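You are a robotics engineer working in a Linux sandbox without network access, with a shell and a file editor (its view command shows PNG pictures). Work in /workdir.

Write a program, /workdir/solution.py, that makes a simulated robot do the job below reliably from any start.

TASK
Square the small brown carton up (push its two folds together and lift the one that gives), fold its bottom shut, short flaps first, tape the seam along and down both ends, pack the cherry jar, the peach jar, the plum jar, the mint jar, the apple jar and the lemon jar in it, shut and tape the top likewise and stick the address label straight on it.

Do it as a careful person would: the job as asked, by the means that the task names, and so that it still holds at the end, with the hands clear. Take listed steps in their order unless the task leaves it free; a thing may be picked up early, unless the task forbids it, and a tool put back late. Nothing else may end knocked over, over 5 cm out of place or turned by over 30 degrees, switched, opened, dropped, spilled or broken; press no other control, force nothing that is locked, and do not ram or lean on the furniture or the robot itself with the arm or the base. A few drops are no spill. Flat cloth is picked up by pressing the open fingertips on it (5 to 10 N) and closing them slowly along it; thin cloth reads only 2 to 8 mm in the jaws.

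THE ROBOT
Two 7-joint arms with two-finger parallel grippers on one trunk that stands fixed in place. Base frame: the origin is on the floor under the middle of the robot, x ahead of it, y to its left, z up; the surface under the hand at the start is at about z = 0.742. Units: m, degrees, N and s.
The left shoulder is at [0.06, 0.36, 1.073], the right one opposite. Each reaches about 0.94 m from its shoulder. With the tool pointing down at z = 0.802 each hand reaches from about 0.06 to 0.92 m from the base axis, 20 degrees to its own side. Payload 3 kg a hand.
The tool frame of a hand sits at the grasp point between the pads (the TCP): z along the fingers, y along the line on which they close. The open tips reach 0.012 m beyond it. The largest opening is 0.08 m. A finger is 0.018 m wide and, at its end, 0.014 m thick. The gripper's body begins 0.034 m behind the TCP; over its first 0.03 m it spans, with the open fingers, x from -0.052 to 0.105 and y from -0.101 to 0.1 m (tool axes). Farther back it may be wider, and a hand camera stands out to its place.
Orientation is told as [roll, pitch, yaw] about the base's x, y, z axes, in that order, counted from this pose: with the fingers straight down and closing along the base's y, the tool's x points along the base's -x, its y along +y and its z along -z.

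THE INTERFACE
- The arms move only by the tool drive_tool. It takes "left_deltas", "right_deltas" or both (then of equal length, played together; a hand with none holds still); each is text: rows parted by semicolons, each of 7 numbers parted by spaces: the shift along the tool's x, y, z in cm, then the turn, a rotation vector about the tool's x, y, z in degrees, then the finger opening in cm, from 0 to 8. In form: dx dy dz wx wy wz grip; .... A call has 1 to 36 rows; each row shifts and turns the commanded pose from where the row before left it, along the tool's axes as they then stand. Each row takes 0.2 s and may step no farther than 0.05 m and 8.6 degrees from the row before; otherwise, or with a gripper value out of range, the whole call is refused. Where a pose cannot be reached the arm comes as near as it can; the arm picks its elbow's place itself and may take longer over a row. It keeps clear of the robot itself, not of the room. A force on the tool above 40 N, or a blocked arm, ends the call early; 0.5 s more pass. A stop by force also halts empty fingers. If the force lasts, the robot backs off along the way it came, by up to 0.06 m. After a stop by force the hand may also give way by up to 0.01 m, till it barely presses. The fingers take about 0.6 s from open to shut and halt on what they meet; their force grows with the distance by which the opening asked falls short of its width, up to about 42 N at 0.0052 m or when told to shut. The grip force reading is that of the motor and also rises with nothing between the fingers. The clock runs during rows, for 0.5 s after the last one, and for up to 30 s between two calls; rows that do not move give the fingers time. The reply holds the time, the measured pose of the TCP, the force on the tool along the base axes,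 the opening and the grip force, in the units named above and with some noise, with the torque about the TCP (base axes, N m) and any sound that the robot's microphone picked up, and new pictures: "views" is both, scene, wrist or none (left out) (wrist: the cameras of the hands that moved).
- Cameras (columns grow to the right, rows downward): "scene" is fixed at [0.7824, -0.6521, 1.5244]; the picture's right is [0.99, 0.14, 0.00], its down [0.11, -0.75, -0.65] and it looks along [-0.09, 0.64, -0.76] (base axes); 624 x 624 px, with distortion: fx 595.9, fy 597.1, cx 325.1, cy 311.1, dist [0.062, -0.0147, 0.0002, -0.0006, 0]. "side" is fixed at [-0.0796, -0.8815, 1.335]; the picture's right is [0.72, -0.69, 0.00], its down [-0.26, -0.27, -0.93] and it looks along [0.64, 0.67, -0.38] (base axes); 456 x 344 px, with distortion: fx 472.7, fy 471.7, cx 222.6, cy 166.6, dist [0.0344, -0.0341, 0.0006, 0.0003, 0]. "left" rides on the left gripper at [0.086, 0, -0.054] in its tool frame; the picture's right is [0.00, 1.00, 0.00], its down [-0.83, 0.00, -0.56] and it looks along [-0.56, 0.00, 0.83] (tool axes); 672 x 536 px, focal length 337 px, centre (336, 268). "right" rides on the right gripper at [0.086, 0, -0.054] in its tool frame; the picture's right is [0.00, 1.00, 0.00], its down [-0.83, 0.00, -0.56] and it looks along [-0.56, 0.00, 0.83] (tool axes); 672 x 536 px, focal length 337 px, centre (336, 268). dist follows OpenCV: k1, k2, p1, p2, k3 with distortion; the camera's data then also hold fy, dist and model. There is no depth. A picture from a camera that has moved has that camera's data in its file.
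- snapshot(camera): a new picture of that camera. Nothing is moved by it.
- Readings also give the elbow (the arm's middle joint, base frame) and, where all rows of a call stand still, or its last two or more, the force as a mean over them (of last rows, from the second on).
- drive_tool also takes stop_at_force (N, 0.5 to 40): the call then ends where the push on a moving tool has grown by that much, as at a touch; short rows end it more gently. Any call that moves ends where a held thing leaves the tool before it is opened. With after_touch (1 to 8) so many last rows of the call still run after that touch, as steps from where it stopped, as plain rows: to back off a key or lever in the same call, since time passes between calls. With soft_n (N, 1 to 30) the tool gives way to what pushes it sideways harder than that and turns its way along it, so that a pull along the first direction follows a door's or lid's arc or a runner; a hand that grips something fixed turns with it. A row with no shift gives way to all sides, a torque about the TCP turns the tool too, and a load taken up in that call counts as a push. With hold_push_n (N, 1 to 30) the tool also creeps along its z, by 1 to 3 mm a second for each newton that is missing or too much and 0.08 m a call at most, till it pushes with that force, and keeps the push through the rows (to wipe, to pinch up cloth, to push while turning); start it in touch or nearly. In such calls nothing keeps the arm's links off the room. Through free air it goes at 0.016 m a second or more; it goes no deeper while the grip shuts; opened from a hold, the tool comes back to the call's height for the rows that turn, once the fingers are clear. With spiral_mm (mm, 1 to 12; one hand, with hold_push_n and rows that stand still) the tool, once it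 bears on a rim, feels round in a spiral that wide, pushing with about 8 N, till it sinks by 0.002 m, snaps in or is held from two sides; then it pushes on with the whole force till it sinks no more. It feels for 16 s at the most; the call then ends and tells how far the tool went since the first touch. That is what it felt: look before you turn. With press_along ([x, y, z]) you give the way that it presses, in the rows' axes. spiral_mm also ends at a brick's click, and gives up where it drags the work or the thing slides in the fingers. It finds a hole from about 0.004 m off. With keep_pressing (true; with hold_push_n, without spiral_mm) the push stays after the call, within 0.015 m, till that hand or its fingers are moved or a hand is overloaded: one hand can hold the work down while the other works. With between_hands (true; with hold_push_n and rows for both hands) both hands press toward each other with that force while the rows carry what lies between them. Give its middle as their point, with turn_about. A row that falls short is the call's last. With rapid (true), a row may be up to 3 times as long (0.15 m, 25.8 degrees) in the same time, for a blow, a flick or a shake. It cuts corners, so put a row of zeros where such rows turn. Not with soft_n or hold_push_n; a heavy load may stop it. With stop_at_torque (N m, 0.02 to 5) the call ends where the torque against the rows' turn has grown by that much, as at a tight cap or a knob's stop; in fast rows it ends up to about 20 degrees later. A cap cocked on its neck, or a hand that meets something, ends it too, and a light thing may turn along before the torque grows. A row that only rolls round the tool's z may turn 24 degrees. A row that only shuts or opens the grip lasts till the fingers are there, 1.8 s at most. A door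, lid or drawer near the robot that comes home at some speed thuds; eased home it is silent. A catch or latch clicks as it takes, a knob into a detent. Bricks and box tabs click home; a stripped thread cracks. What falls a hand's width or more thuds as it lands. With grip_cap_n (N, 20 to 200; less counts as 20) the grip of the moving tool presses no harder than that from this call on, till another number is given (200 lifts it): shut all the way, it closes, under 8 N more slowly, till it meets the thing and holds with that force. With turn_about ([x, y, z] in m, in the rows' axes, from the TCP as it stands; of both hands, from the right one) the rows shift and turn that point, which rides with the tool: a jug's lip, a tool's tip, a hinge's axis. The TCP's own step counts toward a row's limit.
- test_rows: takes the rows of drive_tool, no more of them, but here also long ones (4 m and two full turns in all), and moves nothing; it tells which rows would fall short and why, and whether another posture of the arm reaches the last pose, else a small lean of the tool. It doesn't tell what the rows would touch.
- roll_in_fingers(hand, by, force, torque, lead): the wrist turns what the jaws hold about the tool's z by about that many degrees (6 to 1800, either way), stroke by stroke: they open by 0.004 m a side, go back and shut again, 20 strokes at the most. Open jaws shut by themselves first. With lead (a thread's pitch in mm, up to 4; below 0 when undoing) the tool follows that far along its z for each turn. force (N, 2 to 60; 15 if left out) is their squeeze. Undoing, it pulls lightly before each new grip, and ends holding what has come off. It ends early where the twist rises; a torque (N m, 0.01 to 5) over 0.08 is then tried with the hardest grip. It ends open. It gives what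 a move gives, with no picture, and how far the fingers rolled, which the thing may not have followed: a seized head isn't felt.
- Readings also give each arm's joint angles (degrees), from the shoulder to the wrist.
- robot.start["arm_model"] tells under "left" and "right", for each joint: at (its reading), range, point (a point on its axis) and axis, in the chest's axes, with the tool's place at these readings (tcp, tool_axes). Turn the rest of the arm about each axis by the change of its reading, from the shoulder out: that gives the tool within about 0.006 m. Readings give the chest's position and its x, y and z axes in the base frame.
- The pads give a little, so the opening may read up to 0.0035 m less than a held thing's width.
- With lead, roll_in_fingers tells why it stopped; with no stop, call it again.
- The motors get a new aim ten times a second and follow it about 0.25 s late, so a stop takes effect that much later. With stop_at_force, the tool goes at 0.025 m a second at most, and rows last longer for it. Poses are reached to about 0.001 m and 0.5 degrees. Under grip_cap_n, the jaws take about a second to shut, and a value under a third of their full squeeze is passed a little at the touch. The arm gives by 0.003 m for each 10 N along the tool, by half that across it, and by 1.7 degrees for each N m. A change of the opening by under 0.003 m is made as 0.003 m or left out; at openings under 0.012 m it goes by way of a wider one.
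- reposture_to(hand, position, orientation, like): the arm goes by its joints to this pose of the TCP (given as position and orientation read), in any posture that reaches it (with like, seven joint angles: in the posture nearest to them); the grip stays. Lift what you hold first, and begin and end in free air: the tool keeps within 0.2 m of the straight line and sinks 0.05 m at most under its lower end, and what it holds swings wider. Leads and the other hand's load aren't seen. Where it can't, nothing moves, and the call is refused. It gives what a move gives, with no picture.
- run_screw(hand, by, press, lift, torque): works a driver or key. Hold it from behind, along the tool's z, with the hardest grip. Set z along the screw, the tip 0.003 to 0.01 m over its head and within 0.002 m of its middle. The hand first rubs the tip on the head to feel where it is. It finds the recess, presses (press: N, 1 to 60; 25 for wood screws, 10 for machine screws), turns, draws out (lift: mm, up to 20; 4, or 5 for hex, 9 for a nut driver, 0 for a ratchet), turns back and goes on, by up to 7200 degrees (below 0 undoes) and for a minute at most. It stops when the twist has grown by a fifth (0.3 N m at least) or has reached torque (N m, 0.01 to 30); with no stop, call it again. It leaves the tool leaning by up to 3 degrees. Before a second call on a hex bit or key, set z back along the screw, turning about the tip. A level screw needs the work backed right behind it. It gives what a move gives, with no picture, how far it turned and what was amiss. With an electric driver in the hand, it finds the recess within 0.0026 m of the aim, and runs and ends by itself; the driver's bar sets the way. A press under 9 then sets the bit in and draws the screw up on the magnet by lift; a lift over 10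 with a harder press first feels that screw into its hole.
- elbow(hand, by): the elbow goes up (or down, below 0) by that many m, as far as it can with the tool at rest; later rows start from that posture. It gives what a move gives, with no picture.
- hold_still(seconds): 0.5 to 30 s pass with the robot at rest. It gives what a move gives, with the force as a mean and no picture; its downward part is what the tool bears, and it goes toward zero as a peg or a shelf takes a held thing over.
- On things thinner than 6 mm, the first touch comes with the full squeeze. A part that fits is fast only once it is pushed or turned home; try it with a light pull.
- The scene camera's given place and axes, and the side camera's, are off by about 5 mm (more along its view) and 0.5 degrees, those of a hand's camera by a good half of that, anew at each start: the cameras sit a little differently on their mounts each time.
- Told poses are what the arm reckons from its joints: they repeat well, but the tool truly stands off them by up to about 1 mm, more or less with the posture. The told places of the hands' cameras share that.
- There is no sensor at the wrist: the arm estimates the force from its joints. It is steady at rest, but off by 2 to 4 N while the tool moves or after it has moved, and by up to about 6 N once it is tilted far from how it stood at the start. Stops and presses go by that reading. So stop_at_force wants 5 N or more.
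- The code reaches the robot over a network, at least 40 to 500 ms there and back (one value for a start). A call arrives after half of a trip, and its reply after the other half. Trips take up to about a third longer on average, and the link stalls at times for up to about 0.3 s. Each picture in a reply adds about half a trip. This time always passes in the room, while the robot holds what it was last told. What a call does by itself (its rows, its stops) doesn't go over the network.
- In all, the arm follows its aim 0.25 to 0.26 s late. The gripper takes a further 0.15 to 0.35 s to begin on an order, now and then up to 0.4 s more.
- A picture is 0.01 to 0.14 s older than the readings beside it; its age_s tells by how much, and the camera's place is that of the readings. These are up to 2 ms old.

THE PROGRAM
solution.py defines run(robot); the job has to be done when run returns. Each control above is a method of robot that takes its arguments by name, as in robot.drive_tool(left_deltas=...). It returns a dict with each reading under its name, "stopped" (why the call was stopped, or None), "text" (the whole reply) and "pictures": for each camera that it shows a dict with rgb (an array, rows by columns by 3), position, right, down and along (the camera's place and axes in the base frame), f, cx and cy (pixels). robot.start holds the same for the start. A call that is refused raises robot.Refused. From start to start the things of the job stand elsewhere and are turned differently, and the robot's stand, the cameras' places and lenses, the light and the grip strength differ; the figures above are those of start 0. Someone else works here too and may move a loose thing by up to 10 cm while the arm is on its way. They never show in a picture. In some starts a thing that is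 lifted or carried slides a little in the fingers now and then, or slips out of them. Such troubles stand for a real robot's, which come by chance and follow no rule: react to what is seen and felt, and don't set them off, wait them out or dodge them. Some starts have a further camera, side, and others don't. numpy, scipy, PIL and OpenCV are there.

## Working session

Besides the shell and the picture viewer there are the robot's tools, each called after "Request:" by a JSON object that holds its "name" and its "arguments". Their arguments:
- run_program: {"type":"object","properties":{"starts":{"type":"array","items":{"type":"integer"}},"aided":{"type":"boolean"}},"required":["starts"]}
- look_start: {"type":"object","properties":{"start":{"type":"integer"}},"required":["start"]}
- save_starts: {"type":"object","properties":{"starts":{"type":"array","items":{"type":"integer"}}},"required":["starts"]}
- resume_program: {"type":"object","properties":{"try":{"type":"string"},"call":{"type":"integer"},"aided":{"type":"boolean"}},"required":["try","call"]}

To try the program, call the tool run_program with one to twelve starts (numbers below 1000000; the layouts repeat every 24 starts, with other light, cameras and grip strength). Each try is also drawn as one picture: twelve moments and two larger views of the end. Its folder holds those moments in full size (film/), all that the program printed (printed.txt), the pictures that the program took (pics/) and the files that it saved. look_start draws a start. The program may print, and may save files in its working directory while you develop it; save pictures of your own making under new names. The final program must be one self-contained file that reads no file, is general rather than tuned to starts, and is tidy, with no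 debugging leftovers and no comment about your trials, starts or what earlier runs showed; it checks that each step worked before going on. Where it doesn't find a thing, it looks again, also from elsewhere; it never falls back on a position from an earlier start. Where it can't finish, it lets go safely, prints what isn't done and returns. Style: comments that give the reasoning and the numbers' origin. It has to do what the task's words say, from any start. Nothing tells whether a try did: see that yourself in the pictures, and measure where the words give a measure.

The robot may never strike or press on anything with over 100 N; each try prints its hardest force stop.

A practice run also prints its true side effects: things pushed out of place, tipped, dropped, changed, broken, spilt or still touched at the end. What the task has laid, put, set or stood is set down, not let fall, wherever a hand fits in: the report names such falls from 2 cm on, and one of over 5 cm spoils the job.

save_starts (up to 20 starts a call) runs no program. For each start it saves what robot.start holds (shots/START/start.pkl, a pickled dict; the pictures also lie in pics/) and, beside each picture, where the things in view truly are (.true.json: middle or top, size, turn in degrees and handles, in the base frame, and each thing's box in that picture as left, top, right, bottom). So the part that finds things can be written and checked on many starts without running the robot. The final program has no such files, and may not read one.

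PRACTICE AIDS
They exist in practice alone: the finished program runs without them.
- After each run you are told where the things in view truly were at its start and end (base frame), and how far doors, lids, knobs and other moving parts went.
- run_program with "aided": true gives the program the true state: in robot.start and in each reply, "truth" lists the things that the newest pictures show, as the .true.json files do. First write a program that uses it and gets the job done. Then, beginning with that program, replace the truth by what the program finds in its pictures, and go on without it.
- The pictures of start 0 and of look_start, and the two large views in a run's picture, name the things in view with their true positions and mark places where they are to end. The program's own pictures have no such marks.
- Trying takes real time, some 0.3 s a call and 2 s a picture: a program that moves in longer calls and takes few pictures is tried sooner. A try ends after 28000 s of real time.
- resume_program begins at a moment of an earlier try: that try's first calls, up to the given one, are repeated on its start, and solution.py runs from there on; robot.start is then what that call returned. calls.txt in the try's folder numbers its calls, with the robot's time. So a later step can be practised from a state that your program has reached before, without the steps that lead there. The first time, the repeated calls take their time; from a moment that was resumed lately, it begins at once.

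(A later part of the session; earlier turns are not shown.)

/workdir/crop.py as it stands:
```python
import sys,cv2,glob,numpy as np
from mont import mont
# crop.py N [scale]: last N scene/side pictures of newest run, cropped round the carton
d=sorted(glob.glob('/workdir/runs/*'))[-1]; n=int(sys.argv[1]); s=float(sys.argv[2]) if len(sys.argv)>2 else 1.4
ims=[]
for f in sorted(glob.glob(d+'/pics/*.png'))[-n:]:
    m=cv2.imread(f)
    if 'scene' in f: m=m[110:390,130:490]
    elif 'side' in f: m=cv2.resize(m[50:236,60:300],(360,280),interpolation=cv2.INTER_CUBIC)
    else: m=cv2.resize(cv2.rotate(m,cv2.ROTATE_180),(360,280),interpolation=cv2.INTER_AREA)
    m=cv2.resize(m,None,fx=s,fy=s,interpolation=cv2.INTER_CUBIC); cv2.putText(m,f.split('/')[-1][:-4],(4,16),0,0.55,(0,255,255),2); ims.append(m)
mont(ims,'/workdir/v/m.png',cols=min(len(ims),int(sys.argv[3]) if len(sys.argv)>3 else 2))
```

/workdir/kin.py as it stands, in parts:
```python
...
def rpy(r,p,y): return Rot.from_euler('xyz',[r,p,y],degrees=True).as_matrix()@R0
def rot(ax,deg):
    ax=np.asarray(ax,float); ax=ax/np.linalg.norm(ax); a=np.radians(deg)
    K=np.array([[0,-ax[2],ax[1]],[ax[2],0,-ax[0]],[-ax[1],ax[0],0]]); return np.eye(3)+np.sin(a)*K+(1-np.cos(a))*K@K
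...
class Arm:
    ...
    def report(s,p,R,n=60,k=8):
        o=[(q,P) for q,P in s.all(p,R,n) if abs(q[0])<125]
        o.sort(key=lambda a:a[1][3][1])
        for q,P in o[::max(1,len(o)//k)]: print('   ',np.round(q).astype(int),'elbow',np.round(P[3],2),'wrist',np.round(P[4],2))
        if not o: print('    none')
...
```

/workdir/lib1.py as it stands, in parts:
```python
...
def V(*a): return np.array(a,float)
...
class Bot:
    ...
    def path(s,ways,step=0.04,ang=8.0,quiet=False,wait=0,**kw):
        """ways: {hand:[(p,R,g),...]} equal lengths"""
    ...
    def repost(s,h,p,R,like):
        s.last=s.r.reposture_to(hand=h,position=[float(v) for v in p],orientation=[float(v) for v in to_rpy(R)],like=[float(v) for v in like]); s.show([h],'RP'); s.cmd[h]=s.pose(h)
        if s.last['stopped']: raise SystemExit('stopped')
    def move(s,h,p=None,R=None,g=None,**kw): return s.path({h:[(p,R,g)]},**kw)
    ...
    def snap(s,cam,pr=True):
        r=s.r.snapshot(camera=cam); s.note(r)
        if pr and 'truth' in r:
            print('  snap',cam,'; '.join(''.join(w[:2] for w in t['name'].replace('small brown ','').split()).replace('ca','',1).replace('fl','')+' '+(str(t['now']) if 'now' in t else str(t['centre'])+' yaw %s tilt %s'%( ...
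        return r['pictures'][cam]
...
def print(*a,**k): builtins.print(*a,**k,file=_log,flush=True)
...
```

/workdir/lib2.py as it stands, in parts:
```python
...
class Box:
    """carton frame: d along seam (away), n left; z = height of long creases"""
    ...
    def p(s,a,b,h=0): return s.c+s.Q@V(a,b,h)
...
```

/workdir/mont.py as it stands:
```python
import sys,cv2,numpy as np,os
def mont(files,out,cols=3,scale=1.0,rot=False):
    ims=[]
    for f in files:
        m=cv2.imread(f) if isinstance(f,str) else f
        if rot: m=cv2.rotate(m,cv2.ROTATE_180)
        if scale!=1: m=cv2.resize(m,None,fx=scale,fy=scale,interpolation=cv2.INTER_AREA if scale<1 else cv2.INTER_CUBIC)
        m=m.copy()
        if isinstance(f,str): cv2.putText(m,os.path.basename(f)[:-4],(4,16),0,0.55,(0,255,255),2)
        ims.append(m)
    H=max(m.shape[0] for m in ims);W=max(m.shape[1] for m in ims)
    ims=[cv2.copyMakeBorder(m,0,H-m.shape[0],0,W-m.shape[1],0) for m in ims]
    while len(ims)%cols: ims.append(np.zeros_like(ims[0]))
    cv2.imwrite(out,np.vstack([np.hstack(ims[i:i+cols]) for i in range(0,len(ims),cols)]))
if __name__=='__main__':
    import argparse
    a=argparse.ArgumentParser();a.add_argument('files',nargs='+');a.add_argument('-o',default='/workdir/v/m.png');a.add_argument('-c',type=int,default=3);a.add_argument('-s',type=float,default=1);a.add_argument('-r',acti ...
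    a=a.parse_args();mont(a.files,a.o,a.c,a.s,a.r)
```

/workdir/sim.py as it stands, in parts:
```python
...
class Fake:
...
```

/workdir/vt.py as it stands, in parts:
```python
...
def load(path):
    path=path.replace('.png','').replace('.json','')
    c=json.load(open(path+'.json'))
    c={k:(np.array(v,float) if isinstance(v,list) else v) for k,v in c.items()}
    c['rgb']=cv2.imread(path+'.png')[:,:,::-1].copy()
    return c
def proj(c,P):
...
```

Request:
{"name": "resume_program", "arguments": {"try": "046_start0", "call": 339, "aided": true}}

```text
start 0: the program ran to its end; ended at 749 s after 59 calls; force stops 0; side effects: none; picture: runs/047_start0/film.png
truly, at the start (base frame, m): small brown carton middle [0.71, 0.045, 0.744], turned -90.0 degrees; cherry jar middle [0.645, 0.215, 0.77], turned -105.0 degrees; small brown carton inside top [0.67, 0.045, 0.82], turned -90.0 degrees; peach jar middle [0.736, 0.18, 0.77], turned -87.0 degrees; plum jar middle [0.809, 0.215, 0.77], turned -91.0 degrees; mint jar middle [0.636, -0.4, 0.77], turned -87.0 degrees; apple jar middle [0.667, -0.257, 0.77], turned -166.0 degrees; lemon jar middle [0.897, -0.303, 0.77], turned -11.0 degrees; address label middle [0.76, -0.395, 0.817], turned -90.0 degrees; small brown carton left bottom flap middle [0.63, 0.075, 0.75], turned to 0.0 degrees (shut 90.0, open 0.0); small brown carton front bottom flap middle [0.626, 0.045, 0.744], turned to 0.0 degrees (shut 90.0, open 0.0); small brown carton right bottom flap middle [0.63, -0.135, 0.746], turned to -0.0 degrees (shut 90.0, open 0.0); small brown carton back bottom flap middle [0.626, -0.105, 0.753], turned to 0.0 degrees (shut 90.0, open 0.0); small brown carton left wall middle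 [0.71, 0.075, 0.75], turned to 2.0 degrees (shut 90.0, open 0.0); label feeder middle [0.786, -0.395, 0.779], turned -90.0 degrees; small brown carton right wall middle [0.71, -0.135, 0.746], turned to 2.0 degrees (shut 90.0, open 0.0)
truly, at the end (base frame, m): small brown carton middle [0.671, -0.049, 0.789], turned -158.0 degrees; cherry jar middle [0.652, -0.003, 0.773], turned -93.0 degrees; small brown carton inside top [0.641, 0.022, 0.75], turned -158.0 degrees; peach jar middle [0.632, 0.046, 0.773], turned -105.0 degrees; plum jar middle [0.67, 0.086, 0.777], turned -71.0 degrees; address label middle [0.76, -0.395, 0.817], turned -90.0 degrees; red tape gun middle [0.762, 0.346, 0.771], turned 9.0 degrees; small brown carton back wall middle [0.613, 0.093, 0.789], turned to 89.6 degrees (shut 90.0, open 0.0); small brown carton left top flap middle [0.705, 0.049, 0.831], turned to 89.9 degrees (shut 90.0, open 0.0); small brown carton left wall middle [0.74, 0.063, 0.789], turned to 90.4 degrees (shut 90.0, open 0.0); small brown carton back top flap middle [0.628, 0.058, 0.835], turned to 90.2 degrees (shut 90.0, open 0.0); small brown carton left bottom flap middle [0.705, 0.049, 0.747], turned to 89.7 degrees (shut 90.0, open 0.0); small brown carton back bottom flap middle [0.628, 0.058, 0.744], turned to 90.0 degrees (shut 90.0, open 0.0); small brown carton front top flap middle [0.656, -0.014, 0.835], turned to 90.2 degrees (shut 90.0, open 0.0); label feeder middle [0.786, -0.395, 0.779], turned -90.0 degrees; small brown carton right top flap middle [0.578, -0.005, 0.831], turned to 89.9 degrees (shut 90.0, open 0.0)
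truly, parts that move: small brown carton left bottom flap turns from 90 (shut) to 0 (open) degrees: 0 at the start, 0 to 89.9 on the way, 89.7 at the end; small brown carton front bottom flap turns from 90 (shut) to 0 (open) degrees: 0 at the start, 0 to 90.2 on the way, 90 at the end; small brown carton right bottom flap turns from 90 (shut) to 0 (open) degrees: -0 at the start, -0 to 89.9 on the way, 89.7 at the end; small brown carton back bottom flap turns from 90 (shut) to 0 (open) degrees: 0 at the start, 0 to 90.2 on the way, 90 at the end; small brown carton left wall turns from 90 (shut) to 0 (open) degrees: 2 at the start, 2 to 90.5 on the way, 90.4 at the end; small brown carton right wall turns from 90 (shut) to 0 (open) degrees: 2 at the start, 2 to 90.5 on the way, 90.4 at the end; small brown carton back top flap turns from 90 (shut) to 0 (open) degrees: -83.9 at the start, -85.7 to 90.3 on the way, 90.2 at the end; small brown carton back wall turns from 90 (shut) to 0 (open) degrees: 89.5 at the start, 89.5 to 89.6 on the way, 89.6 at the end
```

```bash
cd /workdir; W=170 ./lg | grep -v "^    \[\]" | tail -62; ./rp 2; python3 crop.py 4 1.6 2
```

```text
/workdir/runs/047_start0
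   l [0.5599, 0.2502, 1.0493] [-0.2, -0.1, -99.9] F [0.1, 1.3, 0.2] T [-0.04, 0.01, 0.03] g 0.08 0.0 [-32, -6, 43, 127, 5, 58, -91]  
  RP l [0.7212, 0.3209, 0.9709] [0.3, -0.1, -171.2] F [-0.6, 0.6, 0.9] T [-0.06, 0.11, 0.12] g 0.08 0.1 [14, 26, -12, 98, 7, 56, -172]  
   l [0.7223, 0.3218, 0.7706] [-0.3, -0.1, -171.1] F [-0.1, 1.3, -0.4] T [-0.03, 0.12, 0.11] g 0.0499 0.0 [11, 46, -8, 98, 10, 37, -174]  
   l [0.7216, 0.3225, 0.7717] [0.0, -0.2, -171.5] F [-0.3, 0.1, 1.7] T [0.1, 0.52, 0.07] g 0.022 42.3 [11, 45, -8, 98, 10, 37, -174]  
   l [0.7215, 0.3207, 0.9211] [-0.4, 0.1, -171.5] F [1.5, 0.2, -3.5] T [-0.08, 0.52, 0.15] g 0.022 42.2 [13, 30, -11, 100, 6, 51, -172]  
    gun [ 43. -17.   0.] [-50.   0.   1.] 8.0 0 ctn [0.67, -0.049, 0.789] -158.0
   l [0.4626, 0.0357, 1.0742] [57.6, -89.1, -125.5] F [3.6, 3.2, -3.7] T [0.18, 0.27, -0.36] g 0.022 42.1 [24, -12, 4, 153, 132, 62, -152]  
    gun [ 43. -17.  -0.] [-50.  -0.   0.] 64.0 89 ctn [0.67, -0.049, 0.789] -158.0
   l [0.4812, -0.0421, 0.9637] [82.4, -89.7, -150.3] F [3.4, 0.7, -2.1] T [0.15, 0.13, -0.18] g 0.022 41.5 [26, 13, 8, 142, 143, 68, -167]  
   feel near -0.1300 f 0.0 t 0.0 lag -0.2 0.022
   feel near -0.1280 f -0.3 t -0.1 lag -1.0 0.022
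   feel near -0.1260 f -0.2 t -0.0 lag -0.7 0.022
   feel near -0.1240 f -0.6 t -0.4 lag -0.4 0.022
   feel near -0.1220 f -0.0 t -0.2 lag -1.1 0.022
   feel near -0.1200 f 0.8 t -0.5 lag -0.5 0.022
   feel near -0.1180 f 1.8 t 0.4 lag 0.8 0.022
   feel near -0.1160 f 3.7 t 1.8 lag 2.5 0.022
   feel near -0.1140 f 3.6 t 3.7 lag 4.3 0.022
   l [0.5018, -0.0347, 1.0058] [-64.9, -89.2, -3.1] F [-0.8, -0.1, -5.6] T [-0.41, 0.69, -0.33] g 0.022 41.6 [26, 9, 7, 140, 139, 64, -160]  
    ['heard: rip, snap, rip, rip']
   l [0.548, -0.0158, 1.036] [-90.3, -80.2, 22.3] F [1.8, 1.1, 4.0] T [-0.07, 0.17, -0.02] g 0.022 41.9 [23, 9, 5, 135, 133, 62, -145]  
    ['heard: rip']
    gun [ 44. -18.  -0.] [-51.  -0.   0.] -159.0 90 ctn [0.67, -0.049, 0.789] -158.0
   feel top 0.0160 f 0.0 t 0.0 lag 0.2 0.022
   feel top 0.0150 f 2.2 t -11.1 lag 1.2 0.022
   feel top 0.0140 f 4.5 t -20.0 lag 2.2 0.022
   feel top 0.0130 f 6.7 t -28.9 lag 3.2 0.022
   l [0.5692, -0.0078, 1.036] [-90.8, -79.9, 22.8] F [0.1, -0.4, 10.7] T [-0.03, 0.45, -0.2] g 0.022 42.3 [22, 11, 4, 132, 131, 63, -143]  
    ['heard: rip']
    gun [ 43. -18.  -0.] [-51.   0.   1.] -158.0 90 ctn [0.67, -0.049, 0.789] -158.0
   r [0.6684, -0.043, 0.8516] [0.0, -37.6, 112.0] F [-6.5, -3.5, 20.2] T [0.05, 0.33, -0.09] g 0.08 0.7 [-14, 52, 42, 94, 7, 47, -101]  
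   l [0.8321, 0.0993, 0.9933] [-89.8, -41.1, 21.7] F [1.4, 0.7, 3.7] T [-0.23, 0.67, -0.16] g 0.022 42.1 [11, 48, -4, 81, 112, 68, -83]  
    ['heard: rip, rip, rip, rip, rip']
    gun [ 42. -18.   0.] [-50.   1.   1.] -158.0 90 ctn [0.67, -0.049, 0.789] -158.0
   l [0.8603, 0.1108, 0.9666] [-89.3, -42.1, 21.4] F [3.2, 1.1, -1.1] T [0.46, -0.2, -0.37] g 0.022 41.8 [10, 56, -4, 71, 110, 68, -81]  
   feel far 0.1250 f 0.0 t 0.0 lag -0.3 0.022
   feel far 0.1235 f 1.5 t 0.6 lag 0.7 0.022
   feel far 0.1220 f 3.0 t 2.3 lag 2.2 0.022
   feel far 0.1205 f 5.9 t 4.0 lag 3.2 0.022
   feel far 0.1190 f 6.9 t 3.0 lag 4.8 0.022
   feel far 0.1175 f 7.4 t 3.9 lag 5.5 0.022
   feel far 0.1160 f 8.4 t 4.4 lag 5.4 0.0223
   feel far 0.1145 f 8.5 t 4.7 lag 5.4 0.0223
   feel far 0.1130 f 9.0 t 4.9 lag 6.2 0.0223
   feel far 0.1115 f 9.4 t 4.7 lag 6.5 0.0226
   l [0.8503, 0.1078, 0.9318] [-89.7, -43.4, 21.9] F [8.6, 4.7, -1.6] T [0.39, -0.74, -0.24] g 0.0226 41.9 [10, 57, -5, 72, 113, 70, -86]  
    ['heard: rip, snap, rip']
    gun [ 44. -15.  -0.] [-50.  -2.   1.] -158.0 90 ctn [0.67, -0.049, 0.789] -158.0
   l [0.8405, 0.1038, 0.9385] [-89.7, -47.4, 21.8] F [9.5, 5.0, -4.1] T [0.5, -0.72, -0.4] g 0.0226 42.3 [11, 55, -4, 76, 113, 70, -91]  
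    ['heard: snap']
   l [0.8082, 0.0894, 1.0534] [-89.7, -64.7, 21.5] F [4.0, 2.6, -4.2] T [0.22, -0.11, -0.4] g 0.022 42.1 [14, 38, -6, 88, 112, 67, -104]  
   l [0.6173, 0.1199, 1.0958] [-30.7, -89.8, -37.6] F [4.1, 1.2, -4.5] T [-0.08, 0.33, -0.44] g 0.022 41.8 [15, 5, -6, 131, 113, 69, -140]  
    gun [ 44. -18.   1.] [-49.   0.   1.] 141.0 90 ctn [0.67, -0.049, 0.789] -158.0
   l [0.7213, 0.3227, 0.7715] [-0.2, 0.0, -171.4] F [-0.8, 1.6, -1.4] T [0.02, 0.22, 0.02] g 0.022 41.8 [14, 46, -12, 99, 14, 37, -176]  
   r [0.76, -0.0809, 0.9975] [0.5, 0.4, 150.0] F [-0.7, 1.6, -1.3] T [-0.2, -0.09, -0.06] g 0.08 0.0 [2, 47, 33, 65, -25, 75, -117]  
  snap right  [0.671, -0.049, 0.789] yaw -158.0 tilt 90; frto 90.2; leto 89.9; bato 90.2; lewa 90.4; le [0.974, -0.03, 0.875] yaw -90.0 tilt 0; frbo 90.0
   r [0.5005, -0.1006, 0.9459] [-0.3, -0.4, 19.9] F [-0.2, -0.7, -1.9] T [0.13, -0.08, -0.04] g 0.08 0.0 [3, 4, 27, 134, -4, 42, 13]  
  snap right  [0.671, -0.049, 0.789] yaw -158.0 tilt 90; rito 89.9; riwa 90.4; frto 90.2; bato 90.2; ribo 89.7; frbo 90.0
   r [0.55, -0.3501, 1.0489] [-0.4, -0.4, -0.1] F [-2.7, 0.7, -1.7] T [-0.18, -0.21, -0.14] g 0.08 0.1 [-10, -9, 11, 132, 2, 56, 0]  
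  snap scene  [0.671, -0.049, 0.789] yaw -158.0 tilt 90; bawa 89.6; leto 89.9; lewa 90.4; bato 90.2; lebo 89.7; babo 90.0
  snap side  [0.671, -0.049, 0.789] yaw -158.0 tilt 90; bawa 89.6; leto 89.9; lewa 90.4; bato 90.2; lebo 89.7; babo 90.0; frto 90.2; rito 89.9
397 748.3 s snapshot;398 748.5 s snapshot;
```

View /workdir/v/m.png

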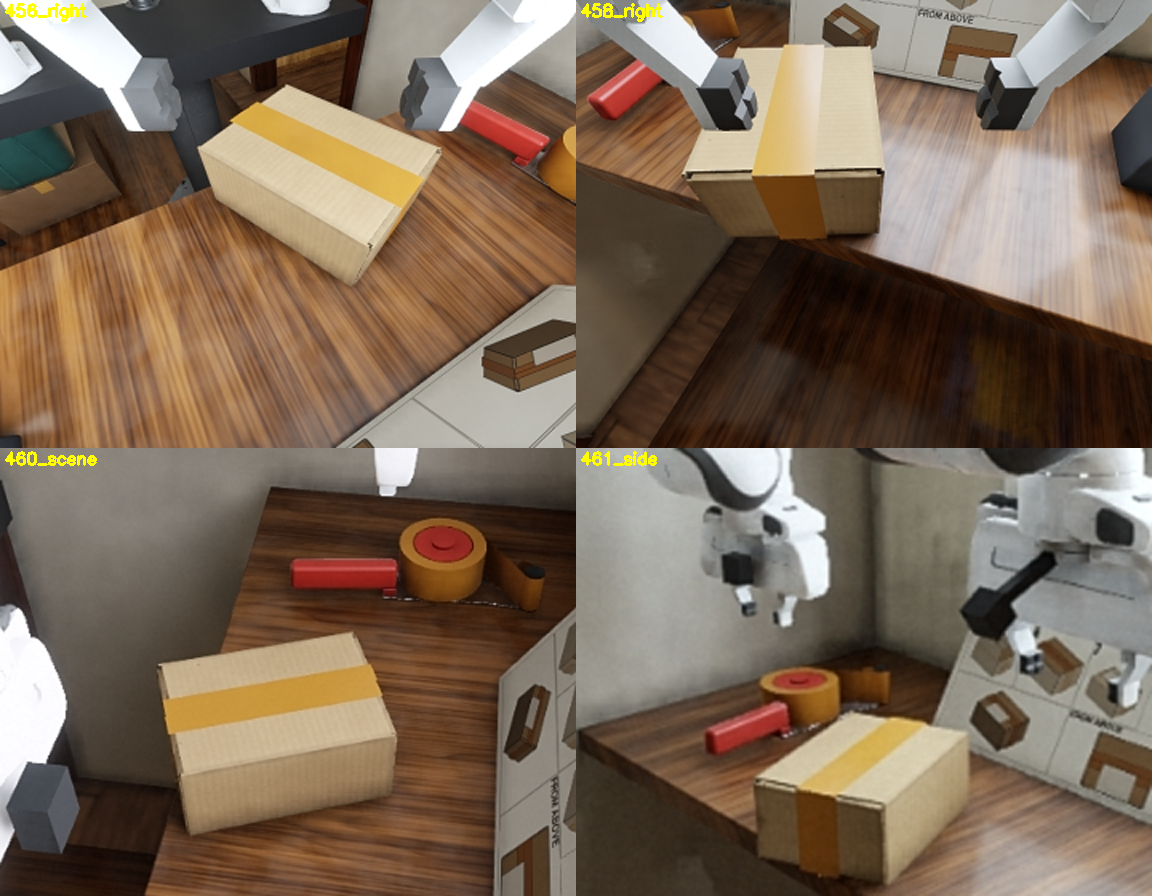

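```bash
cd /workdir
grep -l snap runs/0[34]*/log.txt | while read f; do echo $f; grep -n "heard" $f | head -12 | tr '\n' ' '; echo; done 2>/dev/null | grep -B1 heard | cut -c1-420; python3 - <<'E'
import cv2,numpy as np
a=cv2.rotate(cv2.imread('/workdir/runs/047_start0/pics/458_right.png'),cv2.ROTATE_180)[40:320,110:390]
b=cv2.rotate(cv2.imread('/workdir/runs/047_start0/pics/456_right.png'),cv2.ROTATE_180)[80:360,240:520]
cv2.imwrite('/workdir/v/m.png',cv2.resize(np.hstack([a,b]),None,fx=2.6,fy=2.6,interpolation=cv2.INTER_CUBIC))
E
```

```text
runs/033_start0/log.txt
36:heard: rip, rip 
runs/034_start0/log.txt
5:    ['heard: rip'] 7:    ['heard: rip, rip'] 9:    ['heard: rip'] 12:    ['heard: rip'] 14:    ['heard: snap, rip, snap'] 20:    ['heard: rip, snap, rip, snap'] 22:    ['heard: rip, snap, rip, snap'] 
runs/035_start0/log.txt
4:    ['heard: rip, rip'] 31:    ['heard: snap'] 
runs/036_start0/log.txt
12:    ['heard: rip, rip'] 15:    ['heard: rip'] 17:    ['heard: rip'] 19:    ['heard: rip'] 38:    ['heard: snap'] 
runs/037_start0/log.txt
9:    ['heard: rip, rip'] 11:    ['heard: rip'] 15:    ['heard: rip, rip, rip, rip, rip'] 24:    ['heard: rip'] 27:    ['heard: rip'] 39:    ['heard: snap'] 
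runs/038_start0/log.txt
51:    ['heard: rip, rip'] 
runs/039_start0/log.txt
13:    ['heard: rip'] 22:    ['heard: snap'] 
runs/040_start0/log.txt
17:    ['heard: rip'] 20:    ['heard: rip'] 24:    ['heard: rip, rip, rip, rip'] 27:    ['heard: rip, rip'] 29:    ['heard: rip'] 34:    ['heard: snap'] 
--
runs/047_start0/log.txt
20:    ['heard: rip, snap, rip, rip'] 22:    ['heard: rip'] 29:    ['heard: rip'] 33:    ['heard: rip, rip, rip, rip, rip'] 48:    ['heard: rip, snap, rip'] 51:    ['heard: snap'] 
```

View /workdir/v/m.png

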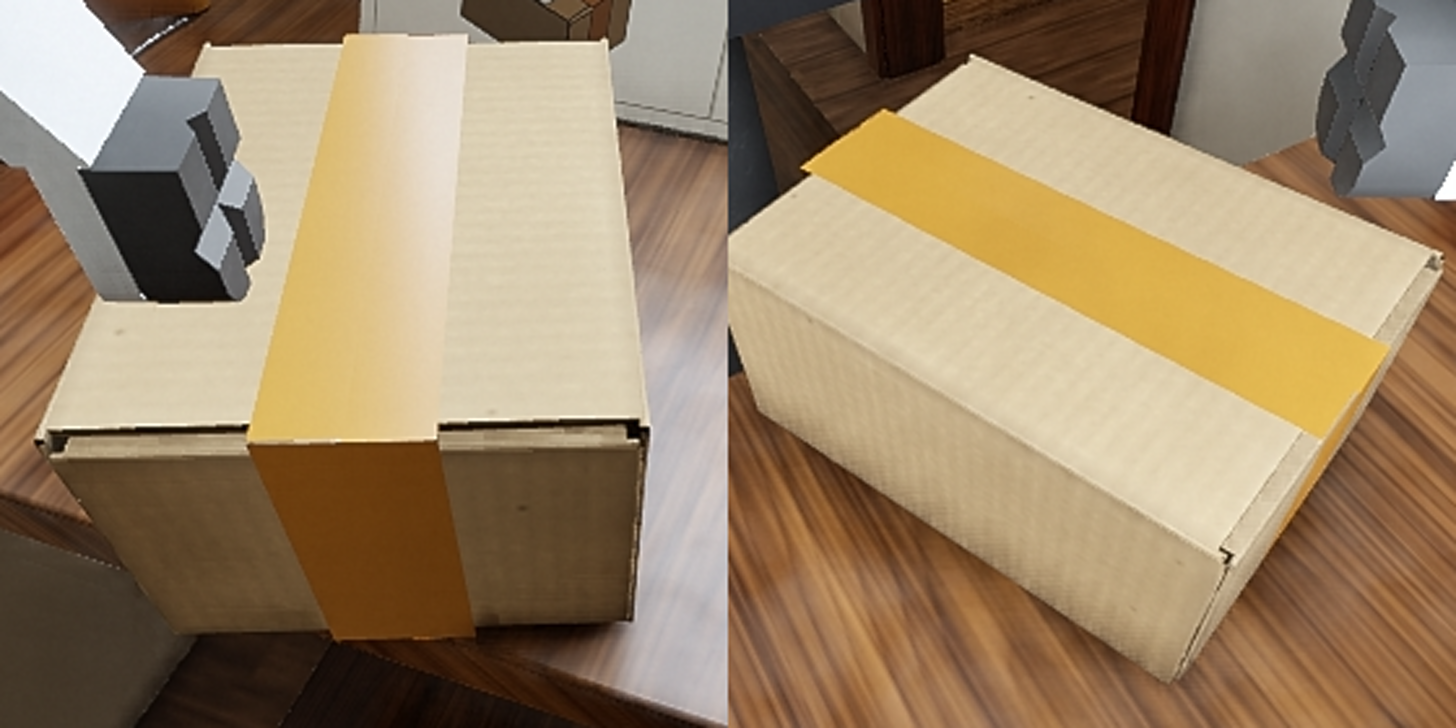

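```bash
cd /workdir; python3 - <<'E'
import sys; sys.path.insert(0,'/workdir')
from vt import *
best=[]
for s in (0,21,23,9,4):
  for cam in('scene',):
    c=load(f'/workdir/shots/{s}/pics/000_{cam}')
    ys=np.arange(0.45,-0.3,-0.0009); ts=np.arange(0.33,-0.01,-0.0009)
    Yy,Tt=np.meshgrid(ys,ts); P=np.stack([0.88+Tt*0.534,Yy,0.742+Tt*0.845],-1)
    uv=proj(c,P).astype(np.float32); best.append(cv2.remap(c['rgb'][:,:,::-1].copy(),uv[...,0],uv[...,1],cv2.INTER_CUBIC))
cv2.imwrite('/workdir/v/m.png',np.vstack([np.hstack(best[:2]),np.hstack(best[2:4])]))
E
python3 - <<'E'
import json,glob
for f in sorted(glob.glob('/workdir/shots/0/pics/*.true.json'))[:4]:
    d=json.load(open(f))
    for t in d['things']:
        if any(k in t['name'] for k in('label','leaflet','inside')): print(f[-20:],t)
    print({k:v for k,v in d.items() if k!='things'})
E
```

```text
s/000_left.true.json {'name': 'small brown carton inside', 'top': [0.67, 0.045, 0.82], 'size': [0.198, 0.138], 'yaw': -90.0}
s/000_left.true.json {'name': 'address label', 'centre': [0.76, -0.395, 0.817], 'size': [0.076, 0.114, 0.0], 'yaw': -90.0, 'tilt': 0, 'foot_top_z': [0.816, 0.818]}
s/000_left.true.json {'name': 'label feeder', 'centre': [0.786, -0.395, 0.779], 'size': [0.12, 0.118, 0.075], 'yaw': -90.0, 'tilt': 0, 'foot_top_z': [0.742, 0.817]}
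{'time_s': 0.0}
/000_right.true.json {'name': 'small brown carton inside', 'top': [0.67, 0.045, 0.82], 'size': [0.198, 0.138], 'yaw': -90.0}
/000_right.true.json {'name': 'address label', 'centre': [0.76, -0.395, 0.817], 'size': [0.076, 0.114, 0.0], 'yaw': -90.0, 'tilt': 0, 'foot_top_z': [0.816, 0.818], 'box': [224, 289, 295, 357]}
/000_right.true.json {'name': 'label feeder', 'centre': [0.786, -0.395, 0.779], 'size': [0.12, 0.118, 0.075], 'yaw': -90.0, 'tilt': 0, 'foot_top_z': [0.742, 0.817], 'box': [212, 276, 315, 369]}
{'time_s': 0.0}
/000_scene.true.json {'name': 'small brown carton inside', 'top': [0.67, 0.045, 0.82], 'size': [0.198, 0.138], 'yaw': -90.0}
/000_scene.true.json {'name': 'address label', 'centre': [0.76, -0.395, 0.817], 'size': [0.076, 0.114, 0.0], 'yaw': -90.0, 'tilt': 0, 'foot_top_z': [0.816, 0.818], 'box': [285, 503, 392, 585]}
/000_scene.true.json {'name': 'label feeder', 'centre': [0.786, -0.395, 0.779], 'size': [0.12, 0.118, 0.075], 'yaw': -90.0, 'tilt': 0, 'foot_top_z': [0.742, 0.817], 'box': [304, 491, 416, 628]}
{'time_s': 0.0}
s/000_side.true.json {'name': 'small brown carton inside', 'top': [0.67, 0.045, 0.82], 'size': [0.198, 0.138], 'yaw': -90.0}
s/000_side.true.json {'name': 'address label', 'centre': [0.76, -0.395, 0.817], 'size': [0.076, 0.114, 0.0], 'yaw': -90.0, 'tilt': 0, 'foot_top_z': [0.816, 0.818], 'box': [312, 210, 370, 240]}
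s/000_side.true.json {'name': 'label feeder', 'centre': [0.786, -0.395, 0.779], 'size': [0.12, 0.118, 0.075], 'yaw': -90.0, 'tilt': 0, 'foot_top_z': [0.742, 0.817], 'box': [311, 204, 384, 267]}
{'time_s': 0.0}
```

View /workdir/v/m.png

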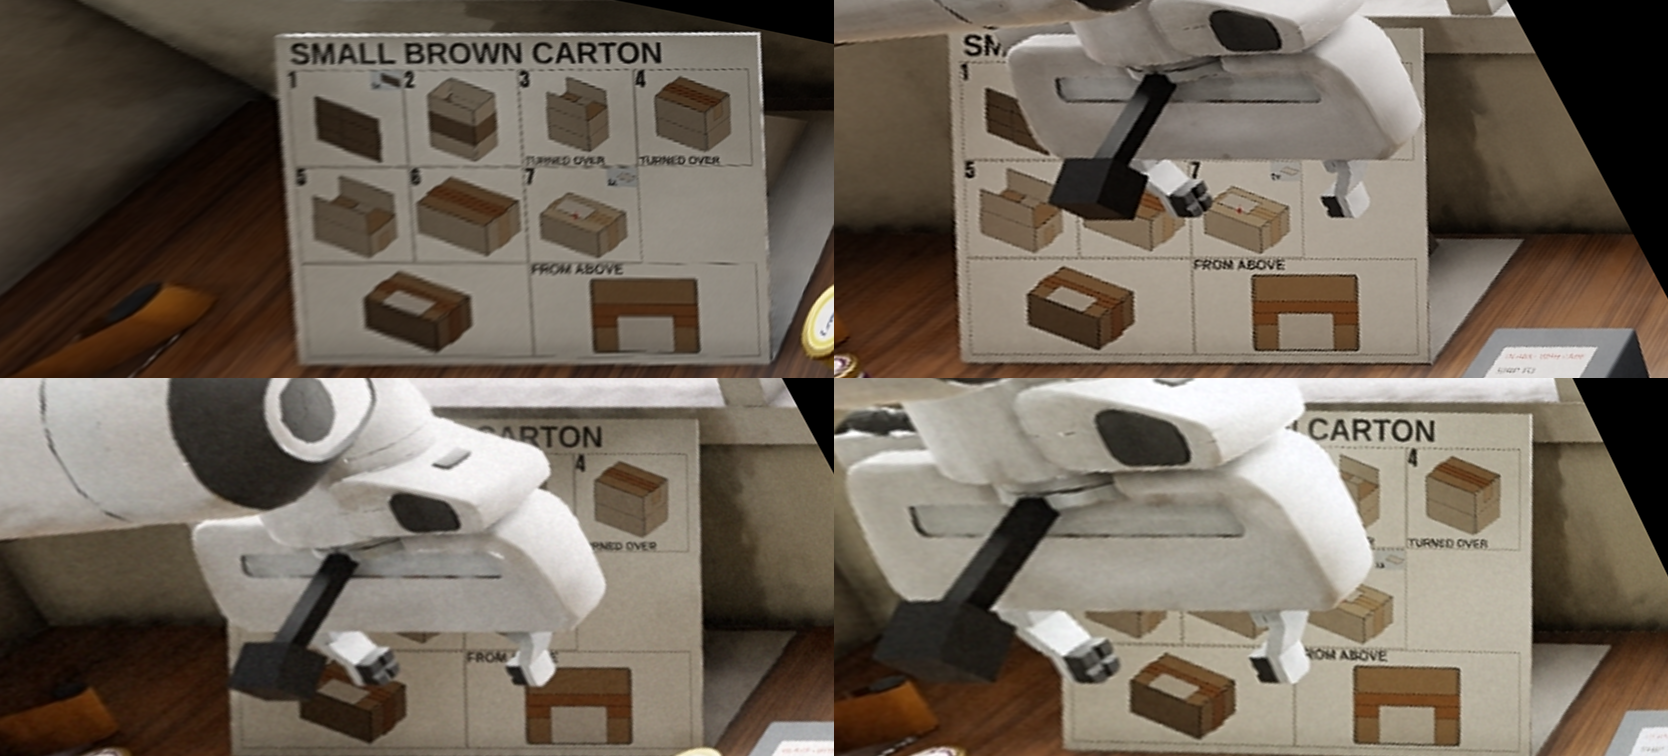

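```bash
cd /workdir; cat > /tmp/t.py <<'E'
import sys; sys.path.insert(0,'/workdir')
import warnings; warnings.filterwarnings('ignore')
from kin import *
A=Arm('right')
for p,phi in(((0.71,-0.395,0.82),0),((0.58,-0.03,0.86),20),((0.82,-0.2,0.82),27),((0.82,-0.3,0.82),-15)):
  for yaw in(90,):
   for tl in (-50,):
    print(p,phi,yaw,tl); A.report(np.array(p),rot(Z,phi)@rot(Y,tl)@rpy(0,0,yaw),n=80,k=7)
E
python3 /tmp/t.py; python3 - <<'E'
import sys; sys.path.insert(0,'/workdir')
from vt import *
a=cv2.imread('/workdir/shots/0/pics/000_side.png')[170:290,280:420]; b=cv2.imread('/workdir/shots/0/pics/000_scene.png')[480:624,270:438]
c=cv2.imread('/workdir/shots/16/pics/000_scene.png')
cv2.imwrite('/workdir/v/m.png',np.hstack([cv2.resize(a,(700,600),interpolation=cv2.INTER_CUBIC),cv2.resize(b,(700,600),interpolation=cv2.INTER_CUBIC)]))
E
```

```text
(0.71, -0.395, 0.82) 0 90 -50
    [ -79   93   72  118 -147   44  -24] elbow [ 0.2  -0.65  1.03] wrist [ 0.53 -0.48  0.93]
    [ -70   71   63  115 -146   32   -3] elbow [ 0.24 -0.63  1.14] wrist [ 0.55 -0.48  0.95]
    [ -56   54   50  111 -151   22   22] elbow [ 0.27 -0.56  1.22] wrist [ 0.57 -0.48  0.98]
    [ -46   47   41  110 -157   18   36] elbow [ 0.29 -0.52  1.24] wrist [ 0.58 -0.47  0.99]
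    [ -42   44   36  109 -160   16   43] elbow [ 0.29 -0.5   1.25] wrist [ 0.59 -0.46  1.  ]
    [  47   51  -48  113  148   27 -206] elbow [ 0.3  -0.2   1.23] wrist [ 0.58 -0.32  0.98]
    [  50   54  -51  114  147   29 -202] elbow [ 0.29 -0.18  1.22] wrist [ 0.57 -0.31  0.98]
    [  70   86  -71  119  148   47 -168] elbow [ 0.24 -0.09  1.07] wrist [ 0.54 -0.31  0.94]
(0.58, -0.03, 0.86) 20 90 -50
    [ -44   78   75  130 -144   58   -1] elbow [ 0.34 -0.52  1.12] wrist [ 0.46 -0.17  0.99]
    [ -39   63   70  128 -141   50   10] elbow [ 0.34 -0.48  1.19] wrist [ 0.47 -0.16  1.  ]
    [ -22   40   53  124 -138   34   31] elbow [ 0.31 -0.39  1.28] wrist [ 0.48 -0.15  1.03]
    [  22   26    9  119 -146   18   61] elbow [ 0.25 -0.27  1.32] wrist [ 0.49 -0.11  1.05]
    [  55   29  -23  116 -160   11   88] elbow [ 0.21 -0.2   1.31] wrist [ 0.49 -0.07  1.06]
    [  90   47  -53  116  159   12 -205] elbow [ 0.12 -0.1   1.25] wrist [ 0.43 -0.    1.02]
    [ 105   65  -65  121  142   22 -170] elbow [ 0.05 -0.05  1.18] wrist [ 0.39 -0.01  0.98]
(0.82, -0.2, 0.82) 27 90 -50
    [ -45   96   73   86 -122   27  -55] elbow [ 0.34 -0.53  1.02] wrist [ 0.66 -0.34  0.9 ]
    [ -23   67   35   77 -112   -2  -24] elbow [ 0.37 -0.44  1.13] wrist [ 0.69 -0.35  0.93]
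    [ -17   62   40   95   24  -17 -153] elbow [ 0.37 -0.4   1.16] wrist [ 0.62 -0.21  0.92]
    [ -10   66   24   62 -158  -12   35] elbow [ 0.38 -0.38  1.14] wrist [ 0.74 -0.32  0.99]
    [-10  65  35  63 150 -12  82] elbow [ 0.38 -0.37  1.14] wrist [ 0.73 -0.26  1.02]
    [ -9  62  35  72 120  -8 116] elbow [ 0.37 -0.36  1.16] wrist [ 0.71 -0.21  1.01]
    [  24   53  -12   83  116   15 -206] elbow [ 0.34 -0.25  1.2 ] wrist [ 0.66 -0.19  0.98]
    [  67   96  -78   93  146   55 -165] elbow [ 0.26 -0.1   1.02] wrist [ 0.63 -0.2   0.94]
(0.82, -0.3, 0.82) -15 90 -50
    [ -52   96   78   97 -148   61  -10] elbow [ 0.32 -0.56  1.02] wrist [ 0.63 -0.34  0.94]
    [ -43   74   61   94 -134   48    5] elbow [ 0.34 -0.52  1.12] wrist [ 0.65 -0.34  0.96]
    [ -24   56   35   90 -122   31   20] elbow [ 0.35 -0.44  1.19] wrist [ 0.66 -0.34  0.98]
    [  20   54  -24   84 -107    2   44] elbow [ 0.35 -0.29  1.2 ] wrist [ 0.69 -0.33  1.  ]
    [  32   66  -30   65  157  -13 -206] elbow [ 0.35 -0.23  1.14] wrist [ 0.71 -0.19  0.98]
    [  33   65  -26   71  129  -12 -178] elbow [ 0.35 -0.22  1.14] wrist [ 0.69 -0.17  0.95]
    [ 38  62 -44  99 -20 -16 -24] elbow [ 0.34 -0.21  1.17] wrist [ 0.62 -0.33  0.93]
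    [  43   68  -37   81  107   -4 -145] elbow [ 0.33 -0.18  1.13] wrist [ 0.65 -0.18  0.91]
    [  64   96  -73   89  118   25 -118] elbow [ 0.27 -0.11  1.02] wrist [ 0.63 -0.21  0.89]
```

View /workdir/v/m.png

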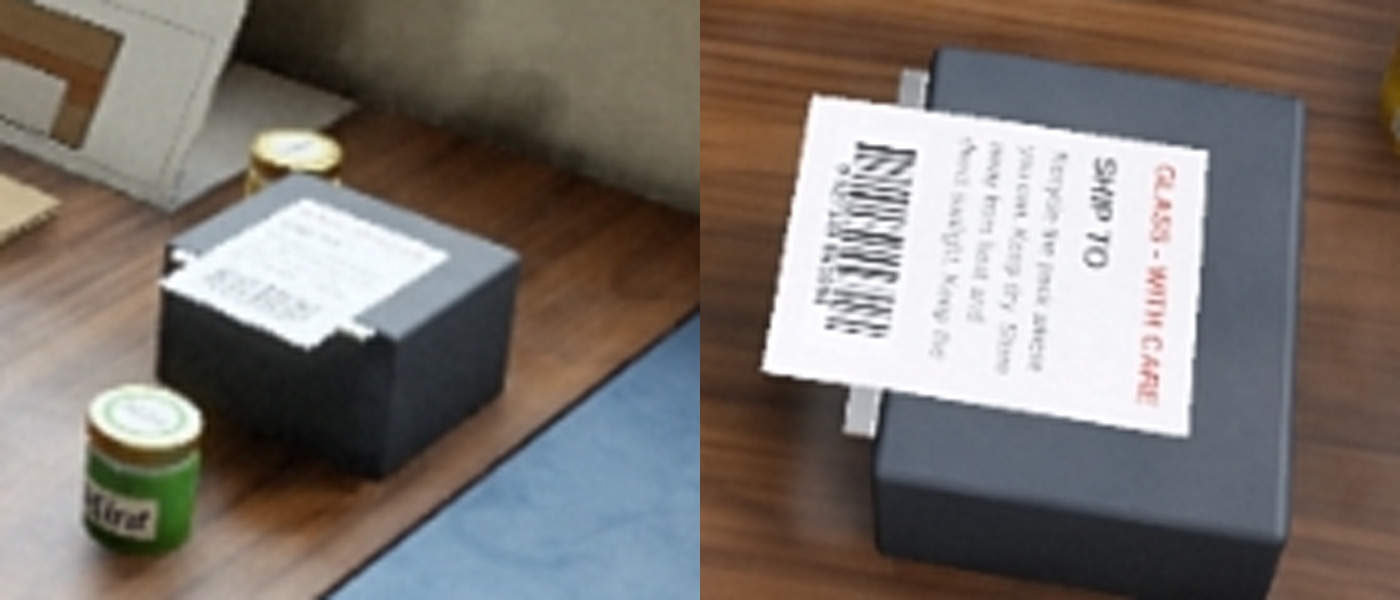

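```bash
cd /workdir; cat > solution.py <<'E'
import sys; sys.path.insert(0,'/workdir')
from lib2 import *
def lab(b,cam='scene'):
    b.snap(cam,False); t=b.T.get('address label'); print('    label',t and (t['centre'],t['yaw'],t['tilt'],t.get('foot_top_z'),t['size']),[l for l in b.last['text'].split('\n') if 'heard' in l])
def run(robot,fake=False):
    b=Bot(robot); B=Box((0.6415,0.0218),22,0.8345)
    c=V(0.76,-0.395,0.817); phi=0; t=33; e=rot(Z,phi)@X
    R=rot(Z,phi)@rot(Y,t-90)@rpy(0,0,90); tip=c-e*(0.057-0.015); p=tip-R[:,2]*0.012
    b.repost('left',V(0.6,0.22,1.05),rpy(0,0,-90),[15,5,5,120,0,55,-65])
    b.repost('right',p-e*0.06+Z*0.12,R,[-30,30,35,125,-150,28,40])
    b.path({'right':[(p-e*0.04,R,3),(p,R,3)]},step=0.02,wait=1); lab(b); b.snap('right',False)
    b.move('right',g=1.4,wait=1,quiet=True); b.move('right',g=0,grip_cap_n=25,wait=2); lab(b); b.snap('right',False)
    b.move('right',p+Z*0.02,step=0.005,wait=1); lab(b); b.snap('side',False)
    b.move('right',p+Z*0.06+e*0.01,step=0.008,wait=1); lab(b); b.snap('side',False)
    b.move('right',p+Z*0.13+e*0.02,step=0.015,wait=1); lab(b); b.snap('side',False); b.snap('right',False)
    R2=rot(Z,B.psi)@rot(Y,t-90)@rpy(0,0,90)
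    b.move('right',B.p(-0.045,-0.033,0.13)-R2[:,2]*0.012,R2,step=0.03,wait=2); lab(b); b.snap('side',False); b.snap('right',False)
if __name__=='__main__':
    import sim
    run(sim.Fake(q={'left':[17,30,-15,100,9,51,-174],'right':[-10, -9, 11, 132, 2, 56, 0]}),True)
E
python3 solution.py
```

```text
  1 l REPOST arms 334 wall 85 l[12,3,3,118,0,59,-75]
  2 r REPOST arms 334 wall 85 rlim 3 r[-71,29,64,128,-161,18,45]
  3 r arms 499 wall 85 rlim 3 rz 16 r[-78,86,69,118,-158,38,-9]
  4 r arms 537 wall 85 rlim 5 rz 16 r[-78,86,69,118,-158,38,-9]
  5 r arms 537 wall 85 rlim 5 rz 16 r[-78,86,69,118,-158,38,-9]
  6 r arms 530 wall 85 rlim 6 rz 21 r[-78,84,71,119,-156,39,-10]
  7 r arms 513 wall 85 rlim 9 rz 42 r[-78,80,74,120,-149,39,-12]
  8 r arms 489 wall 85 r[-79,75,80,120,-139,38,-16]
  9 r arms 169 wall 85 r[-48,74,85,130,-140,56,-6]
```

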